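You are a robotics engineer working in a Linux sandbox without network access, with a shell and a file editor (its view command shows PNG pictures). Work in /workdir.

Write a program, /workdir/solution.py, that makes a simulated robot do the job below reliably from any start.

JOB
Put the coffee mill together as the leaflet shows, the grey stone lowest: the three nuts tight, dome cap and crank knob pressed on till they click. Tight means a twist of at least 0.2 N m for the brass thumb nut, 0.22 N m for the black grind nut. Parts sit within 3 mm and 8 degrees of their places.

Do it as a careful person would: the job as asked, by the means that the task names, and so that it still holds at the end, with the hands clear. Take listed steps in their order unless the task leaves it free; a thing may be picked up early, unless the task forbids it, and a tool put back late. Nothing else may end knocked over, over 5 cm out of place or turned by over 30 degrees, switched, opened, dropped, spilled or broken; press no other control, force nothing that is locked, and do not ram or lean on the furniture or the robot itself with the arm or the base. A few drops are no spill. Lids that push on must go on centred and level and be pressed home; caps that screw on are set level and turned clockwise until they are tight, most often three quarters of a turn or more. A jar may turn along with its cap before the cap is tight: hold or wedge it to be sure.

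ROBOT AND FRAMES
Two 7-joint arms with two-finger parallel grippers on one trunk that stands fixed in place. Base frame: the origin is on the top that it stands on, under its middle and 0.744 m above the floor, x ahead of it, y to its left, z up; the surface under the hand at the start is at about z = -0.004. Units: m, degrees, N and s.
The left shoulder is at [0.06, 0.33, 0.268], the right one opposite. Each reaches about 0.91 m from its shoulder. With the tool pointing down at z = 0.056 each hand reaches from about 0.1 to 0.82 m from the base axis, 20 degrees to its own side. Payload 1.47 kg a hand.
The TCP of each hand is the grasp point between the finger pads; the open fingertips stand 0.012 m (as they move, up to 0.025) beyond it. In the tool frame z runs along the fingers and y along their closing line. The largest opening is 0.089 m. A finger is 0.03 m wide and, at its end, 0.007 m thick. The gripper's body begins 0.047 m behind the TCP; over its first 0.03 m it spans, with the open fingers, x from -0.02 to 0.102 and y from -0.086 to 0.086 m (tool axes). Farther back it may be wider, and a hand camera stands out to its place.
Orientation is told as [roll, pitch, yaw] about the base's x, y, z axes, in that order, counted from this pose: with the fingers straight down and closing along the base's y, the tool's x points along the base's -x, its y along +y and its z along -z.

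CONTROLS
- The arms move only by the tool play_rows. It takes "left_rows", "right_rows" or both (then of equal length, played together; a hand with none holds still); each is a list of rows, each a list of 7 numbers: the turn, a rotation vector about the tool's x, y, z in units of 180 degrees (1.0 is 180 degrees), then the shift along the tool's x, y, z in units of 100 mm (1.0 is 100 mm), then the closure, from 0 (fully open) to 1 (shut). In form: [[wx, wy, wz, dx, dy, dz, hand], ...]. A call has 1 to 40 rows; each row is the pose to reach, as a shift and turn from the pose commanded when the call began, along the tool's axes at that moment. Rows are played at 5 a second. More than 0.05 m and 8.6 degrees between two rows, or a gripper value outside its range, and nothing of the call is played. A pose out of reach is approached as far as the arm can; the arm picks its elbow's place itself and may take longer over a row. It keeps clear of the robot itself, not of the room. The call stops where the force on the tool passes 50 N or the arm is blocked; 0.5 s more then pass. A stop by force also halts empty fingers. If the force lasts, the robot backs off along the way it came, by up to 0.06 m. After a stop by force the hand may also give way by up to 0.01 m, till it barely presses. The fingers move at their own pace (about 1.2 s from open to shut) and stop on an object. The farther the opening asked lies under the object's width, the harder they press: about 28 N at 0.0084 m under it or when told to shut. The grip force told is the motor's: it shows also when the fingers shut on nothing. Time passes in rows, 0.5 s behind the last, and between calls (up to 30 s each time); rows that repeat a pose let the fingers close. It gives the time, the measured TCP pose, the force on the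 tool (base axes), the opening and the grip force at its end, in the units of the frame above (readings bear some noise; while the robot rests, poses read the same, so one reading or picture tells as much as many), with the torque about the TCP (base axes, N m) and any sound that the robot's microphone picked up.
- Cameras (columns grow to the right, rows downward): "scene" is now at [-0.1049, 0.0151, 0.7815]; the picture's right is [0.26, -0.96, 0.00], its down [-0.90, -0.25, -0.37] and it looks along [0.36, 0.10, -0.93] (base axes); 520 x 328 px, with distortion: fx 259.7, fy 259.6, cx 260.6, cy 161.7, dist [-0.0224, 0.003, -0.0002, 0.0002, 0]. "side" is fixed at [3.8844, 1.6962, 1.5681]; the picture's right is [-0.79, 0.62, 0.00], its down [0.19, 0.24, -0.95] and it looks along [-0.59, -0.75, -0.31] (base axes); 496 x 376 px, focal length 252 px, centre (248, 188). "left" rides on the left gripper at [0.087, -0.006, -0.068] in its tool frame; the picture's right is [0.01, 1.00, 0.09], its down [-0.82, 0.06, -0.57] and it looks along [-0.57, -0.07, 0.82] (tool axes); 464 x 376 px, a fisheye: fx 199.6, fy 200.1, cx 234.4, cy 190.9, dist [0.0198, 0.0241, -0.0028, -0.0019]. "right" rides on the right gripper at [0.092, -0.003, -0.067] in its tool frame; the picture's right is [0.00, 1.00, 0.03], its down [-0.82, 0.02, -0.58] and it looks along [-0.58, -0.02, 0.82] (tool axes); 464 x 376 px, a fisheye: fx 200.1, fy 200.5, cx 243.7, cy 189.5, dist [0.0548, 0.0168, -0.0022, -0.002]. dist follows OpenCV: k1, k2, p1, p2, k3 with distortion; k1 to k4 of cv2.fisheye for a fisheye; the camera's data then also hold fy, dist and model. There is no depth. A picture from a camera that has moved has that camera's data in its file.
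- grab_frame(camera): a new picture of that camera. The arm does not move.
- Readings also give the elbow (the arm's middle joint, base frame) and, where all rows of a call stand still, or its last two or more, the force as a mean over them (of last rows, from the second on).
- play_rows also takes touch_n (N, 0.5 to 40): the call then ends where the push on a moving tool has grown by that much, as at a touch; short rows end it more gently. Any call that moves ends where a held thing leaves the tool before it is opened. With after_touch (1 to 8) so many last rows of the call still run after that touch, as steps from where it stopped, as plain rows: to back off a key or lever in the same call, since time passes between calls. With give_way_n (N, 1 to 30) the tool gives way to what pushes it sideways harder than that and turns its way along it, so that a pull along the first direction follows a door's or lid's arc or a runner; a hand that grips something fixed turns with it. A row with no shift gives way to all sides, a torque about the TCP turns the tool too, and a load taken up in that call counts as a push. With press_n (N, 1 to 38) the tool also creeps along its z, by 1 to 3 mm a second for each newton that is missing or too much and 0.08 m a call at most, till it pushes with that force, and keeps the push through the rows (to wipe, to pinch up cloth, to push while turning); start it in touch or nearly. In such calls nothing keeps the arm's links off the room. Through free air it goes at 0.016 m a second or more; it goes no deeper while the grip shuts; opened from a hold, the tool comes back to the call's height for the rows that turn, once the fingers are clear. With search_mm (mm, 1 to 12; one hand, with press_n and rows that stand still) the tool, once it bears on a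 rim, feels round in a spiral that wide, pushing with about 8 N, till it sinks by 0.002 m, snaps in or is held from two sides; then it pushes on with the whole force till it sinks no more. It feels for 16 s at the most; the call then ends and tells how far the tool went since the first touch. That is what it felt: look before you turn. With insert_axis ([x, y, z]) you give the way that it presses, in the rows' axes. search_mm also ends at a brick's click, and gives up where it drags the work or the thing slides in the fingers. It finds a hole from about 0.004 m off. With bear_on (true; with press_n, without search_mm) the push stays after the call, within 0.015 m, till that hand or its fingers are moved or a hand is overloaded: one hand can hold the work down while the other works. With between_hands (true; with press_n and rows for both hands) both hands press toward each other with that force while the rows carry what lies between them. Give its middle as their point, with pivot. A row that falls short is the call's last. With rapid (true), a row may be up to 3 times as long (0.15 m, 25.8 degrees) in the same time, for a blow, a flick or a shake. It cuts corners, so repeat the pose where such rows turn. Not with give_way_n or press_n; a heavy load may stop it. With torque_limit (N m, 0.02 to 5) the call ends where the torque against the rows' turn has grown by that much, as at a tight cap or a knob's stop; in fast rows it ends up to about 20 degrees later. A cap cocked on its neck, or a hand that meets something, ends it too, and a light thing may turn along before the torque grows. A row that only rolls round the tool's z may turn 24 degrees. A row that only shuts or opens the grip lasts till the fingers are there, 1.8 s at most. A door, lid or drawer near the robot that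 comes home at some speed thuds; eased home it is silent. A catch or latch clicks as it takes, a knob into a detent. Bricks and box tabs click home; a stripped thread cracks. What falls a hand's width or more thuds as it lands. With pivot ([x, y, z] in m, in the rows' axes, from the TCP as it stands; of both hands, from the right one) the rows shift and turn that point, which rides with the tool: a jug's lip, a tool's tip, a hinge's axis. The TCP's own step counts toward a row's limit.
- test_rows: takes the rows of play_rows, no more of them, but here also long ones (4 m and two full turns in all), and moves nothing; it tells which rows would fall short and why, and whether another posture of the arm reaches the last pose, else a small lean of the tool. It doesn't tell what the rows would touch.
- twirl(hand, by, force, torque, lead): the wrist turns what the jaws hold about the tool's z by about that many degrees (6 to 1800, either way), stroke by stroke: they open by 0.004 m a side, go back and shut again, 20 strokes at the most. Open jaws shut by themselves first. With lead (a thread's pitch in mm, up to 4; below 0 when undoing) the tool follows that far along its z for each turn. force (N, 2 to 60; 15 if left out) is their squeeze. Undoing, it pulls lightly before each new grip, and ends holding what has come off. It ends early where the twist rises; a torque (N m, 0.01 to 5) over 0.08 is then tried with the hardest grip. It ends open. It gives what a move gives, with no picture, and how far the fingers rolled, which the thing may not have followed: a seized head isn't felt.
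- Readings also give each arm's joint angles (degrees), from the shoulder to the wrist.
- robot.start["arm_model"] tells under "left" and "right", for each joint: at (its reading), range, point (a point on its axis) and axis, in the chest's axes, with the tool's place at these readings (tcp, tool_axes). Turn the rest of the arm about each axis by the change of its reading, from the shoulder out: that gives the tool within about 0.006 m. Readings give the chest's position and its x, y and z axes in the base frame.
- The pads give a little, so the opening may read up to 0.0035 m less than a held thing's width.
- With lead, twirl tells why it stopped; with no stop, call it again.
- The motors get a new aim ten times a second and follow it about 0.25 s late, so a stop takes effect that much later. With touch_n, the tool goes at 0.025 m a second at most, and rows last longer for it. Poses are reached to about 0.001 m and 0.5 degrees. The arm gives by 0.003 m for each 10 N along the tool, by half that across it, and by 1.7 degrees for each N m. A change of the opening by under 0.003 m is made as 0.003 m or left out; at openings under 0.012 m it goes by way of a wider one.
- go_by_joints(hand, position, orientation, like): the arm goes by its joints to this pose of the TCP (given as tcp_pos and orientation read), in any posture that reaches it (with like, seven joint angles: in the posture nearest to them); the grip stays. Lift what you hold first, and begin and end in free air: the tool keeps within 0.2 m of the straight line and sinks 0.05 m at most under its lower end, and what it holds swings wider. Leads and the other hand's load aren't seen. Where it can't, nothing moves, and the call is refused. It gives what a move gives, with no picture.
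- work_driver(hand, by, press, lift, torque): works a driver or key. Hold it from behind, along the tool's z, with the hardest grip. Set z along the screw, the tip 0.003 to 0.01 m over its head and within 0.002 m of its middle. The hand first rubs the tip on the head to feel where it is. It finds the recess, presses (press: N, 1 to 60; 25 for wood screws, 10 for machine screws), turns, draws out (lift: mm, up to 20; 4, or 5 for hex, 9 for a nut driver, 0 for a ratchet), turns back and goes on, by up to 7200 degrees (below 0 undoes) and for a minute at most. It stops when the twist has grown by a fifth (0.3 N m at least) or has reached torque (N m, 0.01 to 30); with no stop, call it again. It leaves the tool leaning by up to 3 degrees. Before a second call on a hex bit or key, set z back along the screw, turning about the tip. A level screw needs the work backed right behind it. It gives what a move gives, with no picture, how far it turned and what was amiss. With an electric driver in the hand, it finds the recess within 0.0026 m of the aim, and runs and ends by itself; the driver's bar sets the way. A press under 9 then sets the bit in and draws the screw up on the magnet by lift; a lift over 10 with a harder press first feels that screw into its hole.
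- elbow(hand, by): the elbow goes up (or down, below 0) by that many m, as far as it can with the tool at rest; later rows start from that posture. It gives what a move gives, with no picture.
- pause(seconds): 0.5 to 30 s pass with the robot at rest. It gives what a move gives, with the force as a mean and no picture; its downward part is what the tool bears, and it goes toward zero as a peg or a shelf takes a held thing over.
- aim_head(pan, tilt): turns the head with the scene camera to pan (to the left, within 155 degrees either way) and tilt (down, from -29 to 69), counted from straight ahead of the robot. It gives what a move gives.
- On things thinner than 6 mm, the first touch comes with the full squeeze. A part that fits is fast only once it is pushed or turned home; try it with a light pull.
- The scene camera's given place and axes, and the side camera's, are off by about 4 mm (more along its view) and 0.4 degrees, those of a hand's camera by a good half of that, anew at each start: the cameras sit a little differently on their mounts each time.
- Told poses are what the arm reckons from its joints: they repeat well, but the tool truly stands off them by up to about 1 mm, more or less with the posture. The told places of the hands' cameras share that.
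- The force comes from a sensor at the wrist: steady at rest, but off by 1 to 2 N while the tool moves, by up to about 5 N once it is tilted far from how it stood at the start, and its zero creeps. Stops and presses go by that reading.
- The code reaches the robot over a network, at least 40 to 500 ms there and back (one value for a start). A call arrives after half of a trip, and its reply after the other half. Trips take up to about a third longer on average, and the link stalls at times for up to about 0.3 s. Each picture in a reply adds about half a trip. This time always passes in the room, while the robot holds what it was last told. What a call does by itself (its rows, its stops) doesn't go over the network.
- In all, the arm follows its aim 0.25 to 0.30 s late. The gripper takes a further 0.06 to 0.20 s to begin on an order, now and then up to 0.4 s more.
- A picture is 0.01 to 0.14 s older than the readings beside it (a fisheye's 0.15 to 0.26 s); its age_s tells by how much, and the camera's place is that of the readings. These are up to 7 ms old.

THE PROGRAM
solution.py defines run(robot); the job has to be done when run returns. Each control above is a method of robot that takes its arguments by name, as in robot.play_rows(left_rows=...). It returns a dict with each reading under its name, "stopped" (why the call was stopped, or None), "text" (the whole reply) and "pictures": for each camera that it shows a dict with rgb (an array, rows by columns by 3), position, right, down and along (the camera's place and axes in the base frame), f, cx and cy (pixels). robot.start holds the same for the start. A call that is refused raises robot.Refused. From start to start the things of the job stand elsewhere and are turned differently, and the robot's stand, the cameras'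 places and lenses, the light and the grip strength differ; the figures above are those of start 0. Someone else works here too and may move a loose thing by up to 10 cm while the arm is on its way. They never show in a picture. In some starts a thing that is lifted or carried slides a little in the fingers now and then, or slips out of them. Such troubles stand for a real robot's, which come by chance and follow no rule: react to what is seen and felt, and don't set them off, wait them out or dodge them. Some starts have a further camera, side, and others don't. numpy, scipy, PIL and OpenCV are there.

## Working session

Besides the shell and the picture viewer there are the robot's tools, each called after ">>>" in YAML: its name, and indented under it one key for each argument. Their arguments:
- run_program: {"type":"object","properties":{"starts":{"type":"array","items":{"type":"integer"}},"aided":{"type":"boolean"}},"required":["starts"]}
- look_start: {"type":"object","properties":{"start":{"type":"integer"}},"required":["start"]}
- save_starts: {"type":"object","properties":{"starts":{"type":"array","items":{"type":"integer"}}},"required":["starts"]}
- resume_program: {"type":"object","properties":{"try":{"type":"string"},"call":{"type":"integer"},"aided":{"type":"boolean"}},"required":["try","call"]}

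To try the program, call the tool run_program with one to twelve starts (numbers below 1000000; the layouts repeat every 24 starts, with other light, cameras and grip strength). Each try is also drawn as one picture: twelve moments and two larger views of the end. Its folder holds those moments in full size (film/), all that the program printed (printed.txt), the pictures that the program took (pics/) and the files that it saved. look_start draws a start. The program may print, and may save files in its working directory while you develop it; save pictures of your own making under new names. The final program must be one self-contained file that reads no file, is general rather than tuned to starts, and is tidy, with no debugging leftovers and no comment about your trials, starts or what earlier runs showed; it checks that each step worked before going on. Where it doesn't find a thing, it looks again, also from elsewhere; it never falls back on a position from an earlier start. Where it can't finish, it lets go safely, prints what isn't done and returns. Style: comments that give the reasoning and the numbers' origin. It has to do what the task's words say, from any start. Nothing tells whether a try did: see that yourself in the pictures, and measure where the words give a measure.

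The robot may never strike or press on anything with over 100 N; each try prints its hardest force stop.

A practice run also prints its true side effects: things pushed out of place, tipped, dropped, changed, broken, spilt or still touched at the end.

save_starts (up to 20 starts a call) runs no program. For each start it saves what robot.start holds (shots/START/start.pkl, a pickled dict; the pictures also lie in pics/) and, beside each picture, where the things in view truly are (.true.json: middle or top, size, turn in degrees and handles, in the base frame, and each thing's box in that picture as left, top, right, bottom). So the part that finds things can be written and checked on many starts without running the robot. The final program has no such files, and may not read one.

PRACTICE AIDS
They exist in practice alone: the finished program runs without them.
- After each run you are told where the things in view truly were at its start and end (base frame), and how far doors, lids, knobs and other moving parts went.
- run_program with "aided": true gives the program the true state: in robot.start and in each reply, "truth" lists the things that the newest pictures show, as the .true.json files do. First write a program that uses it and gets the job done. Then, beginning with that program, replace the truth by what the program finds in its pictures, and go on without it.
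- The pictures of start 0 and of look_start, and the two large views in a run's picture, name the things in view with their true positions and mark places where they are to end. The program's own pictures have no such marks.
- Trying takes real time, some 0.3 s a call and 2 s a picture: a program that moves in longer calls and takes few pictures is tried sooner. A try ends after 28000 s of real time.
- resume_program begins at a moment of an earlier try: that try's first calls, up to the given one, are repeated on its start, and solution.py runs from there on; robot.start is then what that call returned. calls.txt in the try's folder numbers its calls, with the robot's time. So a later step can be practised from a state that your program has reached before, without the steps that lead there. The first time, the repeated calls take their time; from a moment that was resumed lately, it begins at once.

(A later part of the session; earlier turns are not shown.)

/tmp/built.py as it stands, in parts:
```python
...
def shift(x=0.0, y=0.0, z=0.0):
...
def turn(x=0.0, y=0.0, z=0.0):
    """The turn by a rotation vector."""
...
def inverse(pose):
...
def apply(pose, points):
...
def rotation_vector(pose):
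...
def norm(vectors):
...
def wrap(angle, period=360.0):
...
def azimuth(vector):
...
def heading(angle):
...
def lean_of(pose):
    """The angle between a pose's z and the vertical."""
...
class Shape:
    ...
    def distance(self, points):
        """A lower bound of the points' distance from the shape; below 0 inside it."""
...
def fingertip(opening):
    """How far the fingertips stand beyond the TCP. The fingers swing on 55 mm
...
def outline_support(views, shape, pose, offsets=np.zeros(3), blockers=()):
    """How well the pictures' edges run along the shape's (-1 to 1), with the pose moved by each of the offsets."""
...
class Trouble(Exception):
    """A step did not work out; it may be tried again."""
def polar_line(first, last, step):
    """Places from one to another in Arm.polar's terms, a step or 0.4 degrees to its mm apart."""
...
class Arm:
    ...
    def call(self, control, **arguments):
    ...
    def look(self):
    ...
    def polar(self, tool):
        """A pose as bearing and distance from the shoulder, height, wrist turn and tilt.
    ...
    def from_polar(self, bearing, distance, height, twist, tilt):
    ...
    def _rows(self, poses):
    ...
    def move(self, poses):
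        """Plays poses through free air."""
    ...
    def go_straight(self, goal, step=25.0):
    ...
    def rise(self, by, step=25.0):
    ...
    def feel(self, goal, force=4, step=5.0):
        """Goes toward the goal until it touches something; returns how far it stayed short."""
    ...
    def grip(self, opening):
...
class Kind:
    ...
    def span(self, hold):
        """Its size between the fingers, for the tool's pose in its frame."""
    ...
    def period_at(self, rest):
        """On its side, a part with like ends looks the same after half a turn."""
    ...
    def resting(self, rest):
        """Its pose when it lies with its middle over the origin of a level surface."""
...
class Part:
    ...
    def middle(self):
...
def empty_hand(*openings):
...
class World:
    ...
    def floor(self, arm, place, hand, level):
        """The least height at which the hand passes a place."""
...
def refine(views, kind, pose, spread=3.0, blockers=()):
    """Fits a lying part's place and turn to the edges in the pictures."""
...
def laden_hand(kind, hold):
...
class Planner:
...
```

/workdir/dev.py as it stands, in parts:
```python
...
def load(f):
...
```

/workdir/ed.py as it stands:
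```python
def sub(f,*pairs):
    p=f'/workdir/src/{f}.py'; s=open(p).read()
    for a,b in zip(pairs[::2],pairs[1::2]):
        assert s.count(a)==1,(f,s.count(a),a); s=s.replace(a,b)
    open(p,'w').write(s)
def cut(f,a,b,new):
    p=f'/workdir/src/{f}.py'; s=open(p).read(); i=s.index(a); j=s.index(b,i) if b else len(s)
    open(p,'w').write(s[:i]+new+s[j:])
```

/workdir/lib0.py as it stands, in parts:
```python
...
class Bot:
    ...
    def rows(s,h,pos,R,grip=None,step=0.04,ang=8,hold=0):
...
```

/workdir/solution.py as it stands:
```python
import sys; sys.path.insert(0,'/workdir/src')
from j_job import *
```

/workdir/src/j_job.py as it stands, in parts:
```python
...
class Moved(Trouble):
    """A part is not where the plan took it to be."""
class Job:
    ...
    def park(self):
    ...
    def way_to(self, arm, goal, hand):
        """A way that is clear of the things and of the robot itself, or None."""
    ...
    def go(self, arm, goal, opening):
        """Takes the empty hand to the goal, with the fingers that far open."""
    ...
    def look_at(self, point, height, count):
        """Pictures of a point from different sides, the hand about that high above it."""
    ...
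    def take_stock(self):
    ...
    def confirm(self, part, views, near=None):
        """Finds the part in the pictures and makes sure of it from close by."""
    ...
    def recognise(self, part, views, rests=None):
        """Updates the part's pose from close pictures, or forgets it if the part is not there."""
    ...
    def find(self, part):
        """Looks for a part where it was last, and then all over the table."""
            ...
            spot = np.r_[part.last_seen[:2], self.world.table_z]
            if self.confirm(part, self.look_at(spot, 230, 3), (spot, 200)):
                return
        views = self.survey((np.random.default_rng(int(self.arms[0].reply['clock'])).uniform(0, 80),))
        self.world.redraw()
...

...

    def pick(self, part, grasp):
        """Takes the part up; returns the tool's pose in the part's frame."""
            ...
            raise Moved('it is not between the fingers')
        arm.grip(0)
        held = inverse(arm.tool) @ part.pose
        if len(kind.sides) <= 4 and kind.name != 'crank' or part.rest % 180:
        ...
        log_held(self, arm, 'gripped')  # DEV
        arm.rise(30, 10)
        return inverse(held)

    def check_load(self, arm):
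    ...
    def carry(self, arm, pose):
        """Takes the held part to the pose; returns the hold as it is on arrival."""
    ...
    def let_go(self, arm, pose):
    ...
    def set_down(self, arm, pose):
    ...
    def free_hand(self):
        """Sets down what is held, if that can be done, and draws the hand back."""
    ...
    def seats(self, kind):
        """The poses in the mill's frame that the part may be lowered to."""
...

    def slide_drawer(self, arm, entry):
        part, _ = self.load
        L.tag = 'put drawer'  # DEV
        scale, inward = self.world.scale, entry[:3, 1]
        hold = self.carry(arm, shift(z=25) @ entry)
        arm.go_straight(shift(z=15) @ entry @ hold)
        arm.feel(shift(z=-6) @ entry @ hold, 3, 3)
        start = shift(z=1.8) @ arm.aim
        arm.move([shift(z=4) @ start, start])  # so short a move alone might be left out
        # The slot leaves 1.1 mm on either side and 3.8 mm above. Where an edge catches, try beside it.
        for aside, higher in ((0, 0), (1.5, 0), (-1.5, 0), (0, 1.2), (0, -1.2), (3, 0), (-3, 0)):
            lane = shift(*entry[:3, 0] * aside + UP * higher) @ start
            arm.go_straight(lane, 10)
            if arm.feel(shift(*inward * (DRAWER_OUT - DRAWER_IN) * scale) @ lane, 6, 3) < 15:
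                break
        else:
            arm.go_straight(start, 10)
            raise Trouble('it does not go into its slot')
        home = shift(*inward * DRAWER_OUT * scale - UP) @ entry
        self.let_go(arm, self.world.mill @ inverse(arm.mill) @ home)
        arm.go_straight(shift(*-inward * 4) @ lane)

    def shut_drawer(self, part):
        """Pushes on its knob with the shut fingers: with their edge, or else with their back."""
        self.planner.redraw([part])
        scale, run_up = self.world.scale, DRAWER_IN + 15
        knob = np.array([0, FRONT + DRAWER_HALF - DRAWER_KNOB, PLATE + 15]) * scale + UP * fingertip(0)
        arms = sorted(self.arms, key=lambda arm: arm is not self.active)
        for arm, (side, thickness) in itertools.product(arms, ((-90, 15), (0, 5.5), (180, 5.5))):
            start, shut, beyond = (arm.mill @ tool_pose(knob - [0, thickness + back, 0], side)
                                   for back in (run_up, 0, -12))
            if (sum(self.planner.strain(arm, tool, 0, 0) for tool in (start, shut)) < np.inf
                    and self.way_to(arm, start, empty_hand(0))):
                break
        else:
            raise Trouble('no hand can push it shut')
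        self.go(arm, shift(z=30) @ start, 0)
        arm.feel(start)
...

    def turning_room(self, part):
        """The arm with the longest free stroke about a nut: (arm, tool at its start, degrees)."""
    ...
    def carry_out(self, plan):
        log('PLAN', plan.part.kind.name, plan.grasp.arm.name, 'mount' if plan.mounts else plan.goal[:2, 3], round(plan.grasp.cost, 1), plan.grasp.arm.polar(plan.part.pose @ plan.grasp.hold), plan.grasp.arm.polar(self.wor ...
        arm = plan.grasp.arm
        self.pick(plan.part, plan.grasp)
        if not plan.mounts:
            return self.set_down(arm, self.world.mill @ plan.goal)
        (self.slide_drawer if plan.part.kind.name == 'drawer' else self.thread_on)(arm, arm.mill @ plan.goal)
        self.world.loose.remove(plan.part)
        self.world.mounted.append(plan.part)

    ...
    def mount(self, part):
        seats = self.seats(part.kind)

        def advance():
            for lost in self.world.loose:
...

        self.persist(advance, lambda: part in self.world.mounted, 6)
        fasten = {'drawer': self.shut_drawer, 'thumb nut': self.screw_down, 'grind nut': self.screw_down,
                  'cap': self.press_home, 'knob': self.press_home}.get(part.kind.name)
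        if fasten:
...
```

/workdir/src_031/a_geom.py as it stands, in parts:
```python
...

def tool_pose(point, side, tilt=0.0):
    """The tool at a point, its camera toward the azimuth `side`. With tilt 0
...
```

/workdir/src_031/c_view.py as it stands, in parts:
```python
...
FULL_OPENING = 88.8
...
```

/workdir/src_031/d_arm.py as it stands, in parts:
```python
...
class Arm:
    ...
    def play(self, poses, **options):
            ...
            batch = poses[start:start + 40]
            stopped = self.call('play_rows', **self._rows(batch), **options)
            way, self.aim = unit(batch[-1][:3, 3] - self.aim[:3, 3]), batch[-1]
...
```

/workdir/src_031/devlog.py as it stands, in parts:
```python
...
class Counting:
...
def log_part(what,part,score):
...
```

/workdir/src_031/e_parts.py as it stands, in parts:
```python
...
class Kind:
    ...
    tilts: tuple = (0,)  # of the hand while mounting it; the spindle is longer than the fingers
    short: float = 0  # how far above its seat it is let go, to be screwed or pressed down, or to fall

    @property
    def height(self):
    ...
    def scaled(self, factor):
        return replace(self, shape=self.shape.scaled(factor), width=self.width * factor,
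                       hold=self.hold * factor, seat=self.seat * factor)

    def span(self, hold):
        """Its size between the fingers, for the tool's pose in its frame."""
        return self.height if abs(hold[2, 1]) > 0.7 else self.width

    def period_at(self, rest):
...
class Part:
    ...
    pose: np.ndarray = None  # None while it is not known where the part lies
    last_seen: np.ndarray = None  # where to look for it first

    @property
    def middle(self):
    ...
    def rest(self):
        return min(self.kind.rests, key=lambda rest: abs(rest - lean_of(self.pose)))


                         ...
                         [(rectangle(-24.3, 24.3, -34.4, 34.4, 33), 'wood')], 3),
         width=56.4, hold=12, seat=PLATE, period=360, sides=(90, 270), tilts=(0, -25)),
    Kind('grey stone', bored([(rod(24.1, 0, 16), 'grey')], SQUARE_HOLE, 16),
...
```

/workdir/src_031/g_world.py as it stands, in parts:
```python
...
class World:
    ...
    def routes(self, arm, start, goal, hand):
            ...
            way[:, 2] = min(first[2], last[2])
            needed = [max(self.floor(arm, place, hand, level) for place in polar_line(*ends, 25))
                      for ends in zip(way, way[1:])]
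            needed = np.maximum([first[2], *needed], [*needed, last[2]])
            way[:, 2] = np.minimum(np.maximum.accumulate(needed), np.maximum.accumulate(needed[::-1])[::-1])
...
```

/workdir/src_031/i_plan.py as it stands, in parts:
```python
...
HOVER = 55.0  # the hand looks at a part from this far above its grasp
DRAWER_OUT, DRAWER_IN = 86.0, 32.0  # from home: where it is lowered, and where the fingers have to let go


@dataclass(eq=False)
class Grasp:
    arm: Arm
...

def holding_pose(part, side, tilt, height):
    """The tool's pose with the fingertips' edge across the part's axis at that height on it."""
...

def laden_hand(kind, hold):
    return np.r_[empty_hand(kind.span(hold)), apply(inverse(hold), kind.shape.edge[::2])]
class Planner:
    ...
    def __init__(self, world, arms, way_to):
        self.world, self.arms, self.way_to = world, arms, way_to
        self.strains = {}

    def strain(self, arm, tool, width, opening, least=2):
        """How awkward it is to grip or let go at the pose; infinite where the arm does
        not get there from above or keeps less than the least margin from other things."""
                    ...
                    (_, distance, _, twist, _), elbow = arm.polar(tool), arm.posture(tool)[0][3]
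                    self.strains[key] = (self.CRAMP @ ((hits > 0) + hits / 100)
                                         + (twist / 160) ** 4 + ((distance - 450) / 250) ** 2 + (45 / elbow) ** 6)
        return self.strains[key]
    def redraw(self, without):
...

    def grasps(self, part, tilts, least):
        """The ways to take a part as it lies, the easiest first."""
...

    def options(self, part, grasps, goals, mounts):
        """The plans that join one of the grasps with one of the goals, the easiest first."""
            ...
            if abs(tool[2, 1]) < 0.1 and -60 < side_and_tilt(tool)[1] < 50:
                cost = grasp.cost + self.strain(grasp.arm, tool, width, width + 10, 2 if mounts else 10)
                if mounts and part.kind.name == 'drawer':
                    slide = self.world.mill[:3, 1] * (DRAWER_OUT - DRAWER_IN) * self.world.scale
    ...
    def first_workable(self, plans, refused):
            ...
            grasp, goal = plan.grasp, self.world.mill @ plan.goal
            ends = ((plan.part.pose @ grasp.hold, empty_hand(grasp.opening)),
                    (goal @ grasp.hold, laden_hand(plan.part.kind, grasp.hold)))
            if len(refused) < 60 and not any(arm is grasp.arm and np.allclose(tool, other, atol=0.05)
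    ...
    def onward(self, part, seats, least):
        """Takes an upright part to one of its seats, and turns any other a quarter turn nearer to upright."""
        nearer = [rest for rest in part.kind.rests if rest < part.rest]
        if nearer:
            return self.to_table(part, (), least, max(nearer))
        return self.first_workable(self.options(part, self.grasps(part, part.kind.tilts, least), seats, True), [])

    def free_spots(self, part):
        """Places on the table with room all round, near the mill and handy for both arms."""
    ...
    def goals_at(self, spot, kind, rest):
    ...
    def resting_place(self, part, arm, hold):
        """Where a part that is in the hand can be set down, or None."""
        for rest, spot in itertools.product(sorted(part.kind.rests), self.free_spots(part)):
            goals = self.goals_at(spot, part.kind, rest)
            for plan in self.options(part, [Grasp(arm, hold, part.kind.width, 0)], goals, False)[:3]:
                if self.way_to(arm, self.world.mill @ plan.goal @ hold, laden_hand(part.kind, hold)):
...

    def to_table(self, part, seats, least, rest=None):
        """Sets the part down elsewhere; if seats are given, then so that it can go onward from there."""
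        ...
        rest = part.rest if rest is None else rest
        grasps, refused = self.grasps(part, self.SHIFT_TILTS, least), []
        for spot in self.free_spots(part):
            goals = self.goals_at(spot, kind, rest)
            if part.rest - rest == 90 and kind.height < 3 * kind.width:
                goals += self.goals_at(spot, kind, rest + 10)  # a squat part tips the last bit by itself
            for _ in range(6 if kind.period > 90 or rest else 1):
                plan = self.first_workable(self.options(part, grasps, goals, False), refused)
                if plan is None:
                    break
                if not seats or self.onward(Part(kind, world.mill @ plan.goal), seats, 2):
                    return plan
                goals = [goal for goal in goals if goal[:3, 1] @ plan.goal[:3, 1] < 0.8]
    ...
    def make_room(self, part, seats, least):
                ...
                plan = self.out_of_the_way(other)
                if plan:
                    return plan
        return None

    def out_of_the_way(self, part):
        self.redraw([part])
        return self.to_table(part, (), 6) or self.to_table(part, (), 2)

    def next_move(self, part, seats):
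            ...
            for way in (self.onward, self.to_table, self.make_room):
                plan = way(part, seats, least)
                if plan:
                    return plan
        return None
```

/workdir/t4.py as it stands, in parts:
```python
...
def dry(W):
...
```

```bash
cd /workdir
python - <<'E'
from ed import *
sub('e_parts',
"""    short: float = 0  # how far above its seat it is let go, to be screwed or pressed down, or to fall
""","""    short: float = 0  # how far above its seat it is let go, to be screwed or pressed down, or to fall
    length: float = 0  # between the fingers along its y, where that is not its width
""",
"""                       hold=self.hold * factor, seat=self.seat * factor)""",
"""                       hold=self.hold * factor, seat=self.seat * factor, length=self.length * factor)""",
"""        return self.height if abs(hold[2, 1]) > 0.7 else self.width
""","""        return (self.width, self.length or self.width, self.height)[np.abs(hold[:3, 1]).argmax()]
""",
"""    last_seen: np.ndarray = None  # where to look for it first
""","""    last_seen: np.ndarray = None  # where to look for it first
    hard_to_see: bool = False  # it did not show from its grasp, but from other sides it was still there
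""",
"""        return min(self.kind.rests, key=lambda rest: abs(rest - lean_of(self.pose)))
""","""        lean = np.copysign(lean_of(self.pose), -self.pose[2, 0])
        return min(self.kind.rests, key=lambda rest: (abs(abs(rest) - abs(lean)), abs(rest - lean)))
""",
"""         width=56.4, hold=12, seat=PLATE, period=360, sides=(90, 270), tilts=(0, -25)),""",
"""         width=56.4, length=2 * DRAWER_HALF, hold=12, seat=PLATE, period=360,
         rests=(0, 90, -90, 180), sides=(90, 270), tilts=(0, -25)),""")
cut('i_plan','DRAWER_OUT, DRAWER_IN =','@dataclass\nclass Plan',
'''DRAWER_OUT, DRAWER_IN = 86.0, 50.0  # from home: where it is lowered, and where the fingers have to let go


@dataclass(eq=False)
class Grasp:
    arm: Arm
    hold: np.ndarray  # the tool's pose in the part's frame, once the fingers have squared the part up
    tool: np.ndarray = None  # where the fingers shut, in the base frame
    opening: float = 0  # on the way down to there
    cost: float = 0


''')
cut('i_plan','def holding_pose','def laden_hand',
'''def holding(kind, rest, side, tilt, height, offset=0):
    """The tool's pose in the frame of a resting part, the fingertips' edge across its axis at that height on it."""
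    pose, sine = kind.resting(rest), np.sin(np.radians(abs(tilt)))
    anchor = apply(pose, UP * height)
    # Tilted, a corner of the 30 mm wide fingers is lowest; it has to keep 1.5 mm off the ground.
    room = anchor[2] - 1.5 if height > 0 else 2
    aside = np.clip(15 - room / max(sine, 0.01), 0, 13) if tilt else 0
    # The fingers have to reach past the middle of a part that lies on its round side.
    deeper = np.clip(room - (15 - aside) * sine, 0, 4) if rest % 180 else 0
    if kind.name == 'drawer' and side % 180:
        anchor[1] -= kind.length / 7.5  # its knob moves its centre of gravity to the front
    elif kind.name == 'drawer':
        deeper = -14  # at its ends, the fingers stop short of the knob
    hold = inverse(pose) @ tool_pose(anchor + heading(side) * offset, side, tilt)
    return hold @ shift(-np.sign(tilt) * aside, 0, deeper - fingertip(kind.span(hold)))


''')
sub('i_plan',
"""        self.strains = {}

    def strain(""","""        self.strains = {}
        self.setbacks = []  # (arm, tool pose) where a plan has failed

    def strain(""",
"""                    self.strains[key] = (self.CRAMP @ ((hits > 0) + hits / 100)
""","""                    # From about 170 mm, the robot may find the wrist too near the other arm's shoulder.
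                    apart = norm((apply(tool, -UP * arm.HAND) - arm.shoulder * [1, -1, 1])[:2])
                    self.strains[key] = (self.CRAMP @ ((hits > 0) + hits / 100) + (190 / apart) ** 6
""")
cut('i_plan','    def grasps(self','    def options(',
'''    def distrust(self, arm, tool):
        """Poses like those that have failed cost more, and in the end they are barred."""
        cost = sum(3 + 6 * (norm(rotation_vector(inverse(failed) @ tool)) < 40) for other, failed in self.setbacks
                   if other is arm and norm((failed - tool)[:3, 3]) < 30)
        return cost if cost < 12 else np.inf

    def grasps(self, part, tilts, least, liberties=((0, 0),)):
        """The ways to take a part as it lies, the easiest first. The liberties
        are by how much the fingers may be turned from it, and set beside its middle."""
        kind, rest, found = part.kind, part.rest, []
        sides = (0, 90, 180, 270) if rest % 180 or rest and kind.period else kind.sides
        for side, tilt, (skew, offset) in itertools.product(sides, tilts, liberties):
            endwise = rest % 180 and side % 180
            heights = [max(kind.hold, min(0.55 * kind.height, 10) if tilt else 0.3)]
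            if endwise or rest == 180 or rest and kind.length:
                heights = [kind.height / 2]
            elif kind.hold < 0:  # fingertips can only reach below a part that lies on the board's rib
                heights.append(kind.hold)
            for height, arm, spare in itertools.product(heights, self.arms, (20, 10)):
                hold = holding(kind, rest, side, tilt, height, offset)
                opening = min(kind.span(hold) + spare, FULL_OPENING)
                tool = turn_about(apply(part.pose @ hold, UP * fingertip(opening)), skew) @ part.pose @ hold
                cost = self.strain(arm, tool, kind.span(hold), opening, least) + self.distrust(arm, tool)
                if cost < np.inf and kind.shape.distance(
                        apply(inverse(part.pose) @ tool, empty_hand(opening)[::2])).min() > 1.5:
                    cost += (2 * (spare < 20) + 10 * bool(endwise) + 20 * (kind.hold < 0 < height)
                             + abs(skew) / 10 + abs(offset) / 4 + abs(tilt - tilts[0]) / 20
                             + norm(rotation_vector(inverse(arm.aim) @ tool)) / 150)
                    found.append(Grasp(arm, hold, tool, opening, cost))
        return sorted(found, key=lambda grasp: grasp.cost)

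''')
sub('i_plan',
"""                cost = grasp.cost + self.strain(grasp.arm, tool, width, width + 10, 2 if mounts else 10)
""","""                cost = (grasp.cost + self.distrust(grasp.arm, tool)
                        + self.strain(grasp.arm, tool, width, width + 10, 2 if mounts else 10))
""",
"""            ends = ((plan.part.pose @ grasp.hold, empty_hand(grasp.opening)),
""","""            ends = ((grasp.tool, empty_hand(grasp.opening)),
""",
"""        nearer = [rest for rest in part.kind.rests if rest < part.rest]
        if nearer:
            return self.to_table(part, (), least, max(nearer))
""","""        if part.rest:
            return self.to_table(part, (), least, max(rest for rest in part.kind.rests if rest < abs(part.rest)))
""",
"""        for rest, spot in itertools.product(sorted(part.kind.rests), self.free_spots(part)):""",
"""        for rest, spot in itertools.product(sorted(part.kind.rests, key=abs), self.free_spots(part)):""",
"[Grasp(arm, hold, part.kind.width, 0)]","[Grasp(arm, hold)]",
"""    def to_table(self, part, seats, least, rest=None):""","""    def to_table(self, part, seats, least, rest=None, liberties=((0, 0),)):""",
"self.grasps(part, self.SHIFT_TILTS, least), []","self.grasps(part, self.SHIFT_TILTS, least, liberties), []",
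"""            if part.rest - rest == 90 and kind.height < 3 * kind.width:
                goals += self.goals_at(spot, kind, rest + 10)  # a squat part tips the last bit by itself
""","""            if abs(part.rest - rest) == 90 and kind.height < 3 * kind.width:
                goals += self.goals_at(spot, kind, (8 * rest + part.rest) / 9)  # a squat part tips on by itself
""",
"""        return self.to_table(part, (), 6) or self.to_table(part, (), 2)
""","""        return self.to_table(part, (), 6) or self.to_table(part, (), 2) or self.fish_out(part)

    def fish_out(self, part):
        \"\"\"Takes a part from a cramped place by whatever hold there is.\"\"\"
        self.redraw([part])
        skews = (0, 15, -15, 30, -30, 42, -42) if part.rest % 180 or len(part.kind.sides) <= 4 else (0,)
        for least, offset, skew in itertools.product((2, 0), (0, 10, -10), skews):
            plan = self.to_table(part, (), least, liberties=[(skew, offset)])
            if plan:
                return plan
        return None
""",
"""                if plan:
                    return plan
        return None
""" if False else """                plan = way(part, seats, least)
                if plan:
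                    return plan
        return None""","""                plan = way(part, seats, least)
                if plan:
                    return plan
        return self.fish_out(part)""",
"""        for spot in self.free_spots(part):
            goals = self.goals_at(spot, kind, rest)
""","""        for spot in self.free_spots(part) if grasps else ():
            goals = self.goals_at(spot, kind, rest)
""")
s=open('src/i_plan.py').read()
s=s.replace("liberties=((0, 0),)):\n        \"\"\"The ways to take a part as it lies, the easiest first. The liberties\n        are by how much the fingers may be turned from it, and set beside its middle.\"\"\"","skew=0, offset=0):\n        \"\"\"The ways to take a part as it lies, the easiest first. The fingers\n        may come down turned from it by a skew, and beside its middle by an offset.\"\"\"")
s=s.replace("for side, tilt, (skew, offset) in itertools.product(sides, tilts, liberties):","for side, tilt in itertools.product(sides, tilts):").replace("rest=None, liberties=((0, 0),))","rest=None, skew=0, offset=0)").replace("least, liberties), []","least, skew, offset), []").replace("liberties=[(skew, offset)])","skew=skew, offset=offset)")
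open('src/i_plan.py','w').write(s)
sub('a_geom','def tool_pose(','''def turn_about(point, angle):
    """The turn about the vertical through a point."""
    return shift(*point) @ turn(z=angle) @ shift(*-point)


def tool_pose(''')
sub('g_world',"""            needed = [max(self.floor(arm, place, hand, level) for place in polar_line(*ends, 25))
                      for ends in zip(way, way[1:])]
""","""            legs = [polar_line(*ends, 25) for ends in zip(way, way[1:])]
            legs[0] = legs[0][level == 1:]  # a hand that is too near something has to get away all the same
            needed = [max(self.floor(arm, place, hand, level) for place in leg) for leg in legs]
""")
cut('j_job','    def pick(self','        arm.grip(0)\n        held',
'''    def check_place(self, part, view):
        """Corrects the part's pose by a picture from above its grasp."""
        planned = part.pose
        self.recognise(part, [view], [part.rest])
        if part.pose is None:
            raise Moved('it is no longer there')
        # Of the turns that look alike, take the one that the plan was made for.
        turned = azimuth(part.pose[:3, 1]) - azimuth(planned[:3, 1])
        error = wrap(turned, part.kind.period_at(part.rest) or 1e-6)
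        # One picture is too little to tell that it lies the other way round.
        part.pose = turn_about(part.middle, error - turned) @ part.pose if abs(error) < 150 else None
        if abs(error) > 10 or norm(part.middle - part.last_seen) > 5:
            raise Moved('it lies otherwise')

    def pick(self, part, grasp):
        arm, kind, planned = grasp.arm, part.kind, part.pose
        L.tag = 'pick ' + kind.name  # DEV
        self.world.redraw()
        self.go(arm, shift(z=HOVER) @ grasp.tool, grasp.opening)
        by_sight, part.hard_to_see, part.last_seen = not part.hard_to_see, False, part.middle
        views = [arm.look()]
        if by_sight:
            self.check_place(part, views[0])
        tool = part.pose @ inverse(planned) @ grasp.tool
        arm.go_straight(shift(z=HOVER - 5) @ tool)
        if arm.feel(tool, 5) > 3:
            part.pose = None
            raise Trouble('the hand met something on its way down')
        views.append(arm.look())
        part.pose = refine(views, kind, part.pose, 1.0) if by_sight else planned
        log_part('final', part, outline_support(views[1:], kind.shape, part.pose))  # DEV
        # From so low only its edges tell: they come to 0.35 and more, and without it to about 0.1.
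        if by_sight and outline_support(views[1:], kind.shape, part.pose) < 0.25:
            part.pose = None
            raise Moved('it is not between the fingers')
''')
sub('j_job',"""        arm.rise(30, 10)
        return inverse(held)
""","""        arm.rise(30, 10)
""",
"""            if self.confirm(part, self.look_at(spot, 230, 3), (spot, 200)):
""","""            if self.confirm(part, self.look_at(spot, 230, 3), (spot, 200)):
                part.hard_to_see = norm(part.middle - part.last_seen) < 5
""")
cut('j_job','    def slide_drawer(','    def turning_room(',
'''    def slide_drawer(self, arm, entry):
        part, _ = self.load
        L.tag = 'put drawer'  # DEV
        scale, inward = self.world.scale, entry[:3, 1]
        hold = self.carry(arm, shift(z=25) @ entry)
        arm.go_straight(shift(z=15) @ entry @ hold)
        arm.feel(shift(z=-6) @ entry @ hold, 3, 3)
        start = shift(z=0.7) @ arm.aim
        arm.move([shift(z=4) @ start, start])  # so short a move alone would be left out
        # The slot leaves about 1.2 mm on either side and above. Where an edge catches, try beside it.
        for aside, higher in ((0, 0), (0, -0.7), (1.5, -0.3), (-1.5, -0.3), (0, 1), (3, 0), (-3, 0)):
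            lane = shift(*entry[:3, 0] * aside + UP * higher) @ start
            arm.go_straight(lane, 10)
            if arm.feel(shift(*inward * (DRAWER_OUT - DRAWER_IN) * scale) @ lane, 6, 3) < 6:
                break
        else:
            arm.go_straight(start, 10)
            raise Trouble('it does not go into its slot')
        home = shift(*inward * DRAWER_OUT * scale - UP) @ entry
        sticks_out = inward @ (home - arm.tool @ inverse(hold))[:3, 3]
        self.let_go(arm, self.world.mill @ inverse(arm.mill) @ home)
        # The fingers are now at the mill's front. They take the drawer anew by its end, and then by its knob.
        for back, stroke in ((31 * scale, 31 * scale), (23 * scale, sticks_out - 31 * scale + 4)):
            arm.go_straight(shift(*-inward * back) @ arm.aim)
            arm.grip(0)
            gripped, goal = arm.tool, shift(*inward * stroke) @ arm.aim
            if arm.feel(goal, 6, 3) > 5.5:
                arm.feel(goal, 12, 2)  # with much more, the fingers would slide
            sticks_out -= inward @ (arm.tool - gripped)[:3, 3]
            log('drawer out', round(sticks_out, 1), round(arm.opening, 1))  # DEV
            arm.grip(part.kind.width + 10)
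        arm.go_straight(shift(*-inward * 12) @ arm.aim)
        if sticks_out > 2.5:
            part.pose = shift(*-inward * sticks_out) @ part.pose
            raise Trouble('it does not shut')

''')
sub('j_job',"""        arm = plan.grasp.arm
        self.pick(plan.part, plan.grasp)
        if not plan.mounts:
            return self.set_down(arm, self.world.mill @ plan.goal)
        (self.slide_drawer if plan.part.kind.name == 'drawer' else self.thread_on)(arm, arm.mill @ plan.goal)
        self.world.loose.remove(plan.part)
""","""        arm, goal, at = plan.grasp.arm, self.world.mill @ plan.goal, plan.grasp.tool
        try:
            self.pick(plan.part, plan.grasp)
            at = goal @ plan.grasp.hold
            if not plan.mounts:
                return self.set_down(arm, goal)
            (self.slide_drawer if plan.part.kind.name == 'drawer' else self.thread_on)(arm, arm.mill @ plan.goal)
        except Trouble as trouble:
            if 'left the tool' not in str(trouble):  # a slip says nothing against the plan
                self.planner.setbacks.append((arm, at))
            raise
        self.world.loose.remove(plan.part)
""",
"""            if plan is None:
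                raise Trouble('no hand can bring it to its place')
""","""            if plan is None:
                self.planner.setbacks = []
                raise Trouble('no hand can bring it to its place')
""",
"""        seats = self.seats(part.kind)

""","""        seats, self.planner.setbacks = self.seats(part.kind), []

""",
"""lambda: part in self.world.mounted, 6)
        fasten = {'drawer': self.shut_drawer, 'thumb nut': self.screw_down, 'grind nut': self.screw_down,
""","""lambda: part in self.world.mounted, 10)
        fasten = {'thumb nut': self.screw_down, 'grind nut': self.screw_down,
""")
E
grep -n "holding_pose" *.py src/*.py; cat t4.py | head -70; sed -n '/^def state/,/^def /p;/^def true_pose/,/^def /p' dev.py; python -c "
import json,glob
print(open(glob.glob('shots/4/pics/*scene.true.json')[0]).read()[:700])"
```

```text
t16.py:6:    arm=J.arms[1]; t=holding_pose(part,side,tilt,19); pts=W.arm_points(arm,t,empty_hand(part.kind.span(inverse(part.pose)@t)+10)); bad=pts[np.maximum(W.charts[1][cells(W.ground,pts)],W.table_z)>pts[:,2]]
# planner dry run on the worlds of earlier runs: t4.py RUN:START ...
from dev import *
from j_job import *
from t_post import FA
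import sys
def fake(W):
    arms=[FA('left'),FA('right')]; J=Job.__new__(Job); J.world=W; J.crank_turn=lambda:0; J.arms=arms; J.active=None
    for a in arms: a.mill=W.mill; a.aim=a.from_polar(135*a.outward,400,420,0,0)
    J.way_to=lambda a,t,h:next(W.routes(a,a.aim,t,h),None); J.planner=Planner(W,arms,J.way_to); W.redraw(); return J
def dry(W):
    J=fake(W); P=J.planner; out=[]
    for part in list(W.loose):
        seats=J.seats(part.kind)
        for n in range(8):
            t=time.time(); plan=part.pose is not None and P.next_move(part,seats); t=time.time()-t
            if not plan: out.append(f'{part.kind.name} NONE {t:.0f}s'); plan=Plan(part,None,seats[0],True)
            else:
                g=plan.grasp; a,b=(g.arm.polar(p@g.hold) for p in(plan.part.pose,W.mill@plan.goal))
                way=next(W.routes(g.arm,shift(z=30)@plan.part.pose@g.hold,shift(z=30)@W.mill@plan.goal@g.hold,laden_hand(plan.part.kind,g.hold)),None)
                if not plan.mounts or g.cost>3 or t>8 or not way: out.append(f"{plan.part.kind.name[:6]}{'' if plan.mounts else '>T'} {g.arm.name[0]} c{g.cost:.0f} r{a[1]:.0f} t{a[4]:.0f}"+(f'>{b[4]:.0f}' if abs(a[4]-b[4])>1 else '')+(f' {t:.0f}s' if t>8 else '')+('' if way else ' NOWAY'))
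            plan.part.pose=W.mill@plan.goal
            if plan.mounts: break
            plan.part.settle(W.table_z)
        W.loose.remove(part); W.mounted.append(part)
        if 'nut' in part.kind.name:
            try: a,_,s=J.turning_room(part); out.append(f'{a.name[0]}{s}')
            except Trouble: out.append('stroke NONE')
    return ', '.join(out)
def rebuilt(run,st,again=False):
    import os,t1,gzip
    f=f'/workdir/worlds/{st%24}.pkl'
    if again or not os.path.exists(f):
        V,w=t1.scene(run,st); W=World(V,w.mill,w.scale); W.board=w.board
        if run<30: W.others=np.maximum(W._other_things(V),np.where(grid(FINE)[...,0]<-150,290,-50)).astype(np.float32)
        W.charts=W.fixed=W.ground=None; pickle.dump(W,gzip.open(f,'wb',1))
    W=pickle.load(gzip.open(f)); W.redraw(); T=list(lib0.truth_of(st%24))
    for k in KINDS:
        t=next(t for t in T if NAMES.get(t['name'])==k.name); T.remove(t); k=k.scaled(W.scale); p=Part(k,true_pose(t,k)); W.loose.append(p)
        h=W.support(p.middle); p.settle(W.table_z+8*W.scale if k.name=='sleeve' else h)
    return W
if __name__=='__main__':
    for a in sys.argv[1:]:
        run,st=map(int,a.split(':')); print(st,dry(rebuilt(run,st)),flush=True)
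def true_pose(t,kind):
    p=kind.shape.points; mid=(p.min(0)+p.max(0))/2
    return shift(*np.array(t['centre'])*1000)@turn(z=t['yaw']+(180 if t['tilt']>20 else 0))@turn(y=t['tilt'])@shift(*-mid)
def state(run,st,n=0,sel=None):
def state(run,st,n=0,sel=None):
    import gzip,g_world
    w,X,_=pickle.load(gzip.open(f'/workdir/runs/{run:03d}_start{st}/state{n}.pkl')); V,arms=loadv(run,sel,st)
    for k,x in zip(('left','right'),X):
        if k in arms: arms[k].mount,arms[k].mill=x
    fresh(w)
    return V,arms,w
{"time_s": 0.0, "things": [{"name": "grounds drawer", "centre": [0.246, 0.598, 0.008], "size": [0.055, 0.095, 0.033], "yaw": 5.0, "tilt": 0, "foot_top_z": [-0.008, 0.025]}, {"name": "grey bed stone", "centre": [0.392, 0.398, 0.0], "size": [0.048, 0.048, 0.016], "yaw": -60.0, "tilt": 0, "foot_top_z": [-0.008, 0.008], "box": [241, 115, 254, 128]}, {"name": "white runner stone", "centre": [0.528, 0.359, 0.0], "size": [0.048, 0.048, 0.016], "yaw": -157.0, "tilt": 0, "foot_top_z": [-0.008, 0.008], "box": [270, 94, 283, 107]}, {"name": "square drive sleeve", "centre": [0.277, 0.021, 0.038], "size": [0.012, 0.012, 0.077], "yaw": 64.0, "tilt": 0, "foot_top_z": [0.0, 0.077], "box": [329, 187, 341, 20
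```

```bash
cd /workdir && python - <<'E'
from ed import *
sub('j_job',"(23 * scale, sticks_out","(19 * scale, sticks_out")
E
ls worlds; cat > t20.py <<'E'
from t4 import *
for a in sys.argv[1:]:
    run,st=map(int,a.split(':'))
    for rest in (90,-90,180):
        W=rebuilt(run,st); p=W.loose[0]; p.pose=shift(*p.middle[:2],W.table_z)@turn(z=40)@p.kind.resting(rest); W.loose=W.loose[:1]
        print(st,round(W.scale,2),rest,p.rest,dry(W),flush=True)
E
(python t20.py 32:152 32:158 > /tmp/o1 2>&1 &) ; python t4.py 32:147 32:148 32:151 32:160 31:145 2>&1 | cut -c1-420; cat /tmp/o1
```

```text
1.pkl
10.pkl
12.pkl
19.pkl
22.pkl
5.pkl
8.pkl
9.pkl
147 r140, thumb  l c9 r552 t-0, l130, crank r c4 r649 t-0, l280, knob>T r c23 r753 t-25, knob>T l c2 r562 t25>-53
148 crank>T r c2 r598 t-15, drawer>T l c1 r326 t0, l110, thumb >T l c2 r263 t-0, thumb >T l c3 r478 t35>-45, l110, worm r c4 r710 t0, grind >T r c2 r361 t15, l280, knob>T l c4 r442 t0, knob>T l c2 r481 t25>-53
151 thumb >T r c1 r439 t0, spacer>T r c2 r448 t15, l90, l90, washer l c3 r424 t-25, l280, knob>T l c2 r538 t25>-53
160 drawer>T l c0 r390 t0, drawer r c5 r806 t-25, thumb >T r c7 r526 t15, l130, thumb >T l c2 r424 t-15, l110, crank>T l c15 r693 t25 NOWAY, l280, knob>T l c1 r443 t0, knob>T r c3 r337 t-35>43
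145 drawer>T l c1 r272 t0, l130, thumb  r c8 r523 t0, r130, l280, knob>T l c4 r575 t-35>43
152 1.04 90 90 drawer>T l c3 r571 t-35>45
152 1.04 -90 -90 drawer>T l c11 r579 t-35>45, drawer l c4 r385 t-25
152 1.04 180 180 drawer>T l c3 r571 t-35>45, drawer>T r c3 r324 t25>-55
158 1.07 90 90 drawer>T l c2 r457 t25>-55
158 1.07 -90 -90 drawer>T l c2 r455 t25>-55
158 1.07 180 180 drawer>T l c2 r457 t25>-55, drawer>T l c2 r495 t25>-55
```

```bash
cd /workdir && cat > ex_drop.py <<'E'
# development only: lets each part fall once on its way, to gather pictures of fallen parts and to try the recovery
import sys; sys.path.insert(0,'/workdir/src')
from j_job import *
class Dropper(Job):
    drop=False
    def travel(self,arm,goal,hand,opening=None):
        if not(self.load and self.drop): return super().travel(arm,goal,hand,opening)
        self.drop=False; rng=self.rng
        way=self.way_to(arm,goal,hand)
        if way is None: raise Trouble('no way')
        pts=[arm.aim,*way]; C=[arm.polar(p) for p in pts]
        w=np.array([0.3+norm((a-b)[:3,3])/150 for a,b in zip(pts,pts[1:])]); i=rng.choice(len(w),p=w/w.sum())
        if i: arm.go_straight(way[0])
        for p in way[1:i]: arm.hop(p)
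        P=polar_line(C[i],C[i+1],45)[1:]; k=rng.integers(len(P)); P=P[:k+3].copy(); P[:,4]+=rng.uniform(-7,7); P[:,2]+=5
        poses=[arm.from_polar(*p) for p in P]; rows=arm._rows(poses); arm.closure=max(0,1-(arm.opening+14)/FULL_OPENING)
        for r in list(rows.values())[0][k:]: r[6]=arm.closure
        st=arm.call('play_rows',**rows,rapid=True); arm.aim=arm.tool if st else poses[-1]
        log('DROP',self.load[0].kind.name,poses[k][:3,3].round(),'mill',apply(inverse(self.world.mill),poses[k][:3,3]).round())
        raise Trouble('injected: the held thing left the tool')
def truly(job,part,known):
    T=[t for t in L.truth or [] if NAMES.get(t['name'])==part.kind.name and all(norm(np.array(t['centre'])*1000-k)>15 for k in known)]
    return T[0] if T else None
def gather(robot):
    robot=Counting(robot); job=Dropper(robot); job.rng=np.random.default_rng(int(abs(robot.start['left_tcp_pos'][0])*1e4))
    job.take_stock(); W=job.world
    look=Arm.look; seen={}
    def spy(arm):
        v=look(arm); t=truly(job,seen['part'],seen['known'])
        if t: seen['t']=t
        return v
    for part in list(W.loose):
        seen.update(part=part,known=[p.middle for p in W.loose if p is not part and p.kind.name==part.kind.name and p.pose is not None]); Arm.look=spy
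        job.drop=True
        for _ in range(3):
            try:
                if part.pose is None: job.find(part)
                job.planner.redraw([part]); g=(job.planner.grasps(part,part.kind.tilts,2)+job.planner.grasps(part,Planner.SHIFT_TILTS,2))
                g=next((x for x in g[:12] if job.way_to(x.arm,x.tool,empty_hand(x.opening))),None)
                if g is None: log('NOGRASP',part.kind.name); break
                job.pick(part,g); a=g.arm; p=a.polar(a.aim); q=a.polar(shift(*W.mill[:2,3],225)@tool_pose(UP*0,0)); p[:3]=q[:3]; p[4]=min(p[4],15)
                job.travel(a,a.from_polar(*p),laden_hand(part.kind,job.load[1]))
            except (Trouble,robot.Refused) as e:
                if job.drop: log('TROUBLE',L.tag,repr(e))
                job.free_hand()
            if not job.drop: break
        if job.drop: job.drop=False; continue
        seen['t']=None; v0=L.views
        with suppress(Trouble): job.find(part)
        t=seen['t']; v1=L.views; p=part.kind.shape.points
        err=None if part.pose is None or t is None else (apply(part.pose,(p.min(0)+p.max(0))/2)-np.array(t['centre'])*1000).round()
        rest=None if part.pose is None else part.rest
        if t:
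            c=np.array(t['centre'])*1000
            if err is None or norm(err)>5: part.pose=shift(*c)@turn(z=t['yaw'])@turn(y=t['tilt'])@shift(*-(p.min(0)+p.max(0))/2)
            L.tag='true '+part.kind.name
            with suppress(Trouble): job.look_at(c,100,2)
        log('FELL',part.kind.name,'|',v0,v1,L.views,'|',t and ((apply(inverse(W.mill),c)).round().tolist(),'foot',round(t['foot_top_z'][0]*1000-W.table_z),'tilt',t['tilt']),'found',err,rest)
        with open('fell.pkl','ab') as f: pickle.dump(dict(i=W.loose.index(part),views=(v0,v1,L.views),t=t,last=part.last_seen,poses=[p.pose for p in W.loose]),f)
    with suppress(Trouble): job.park()
E
printf "import sys; sys.path.insert(0,'/workdir')\nfrom ex_drop import gather as run\n" > solution.py; python -c "import solution"
```

```text
(no output)
```

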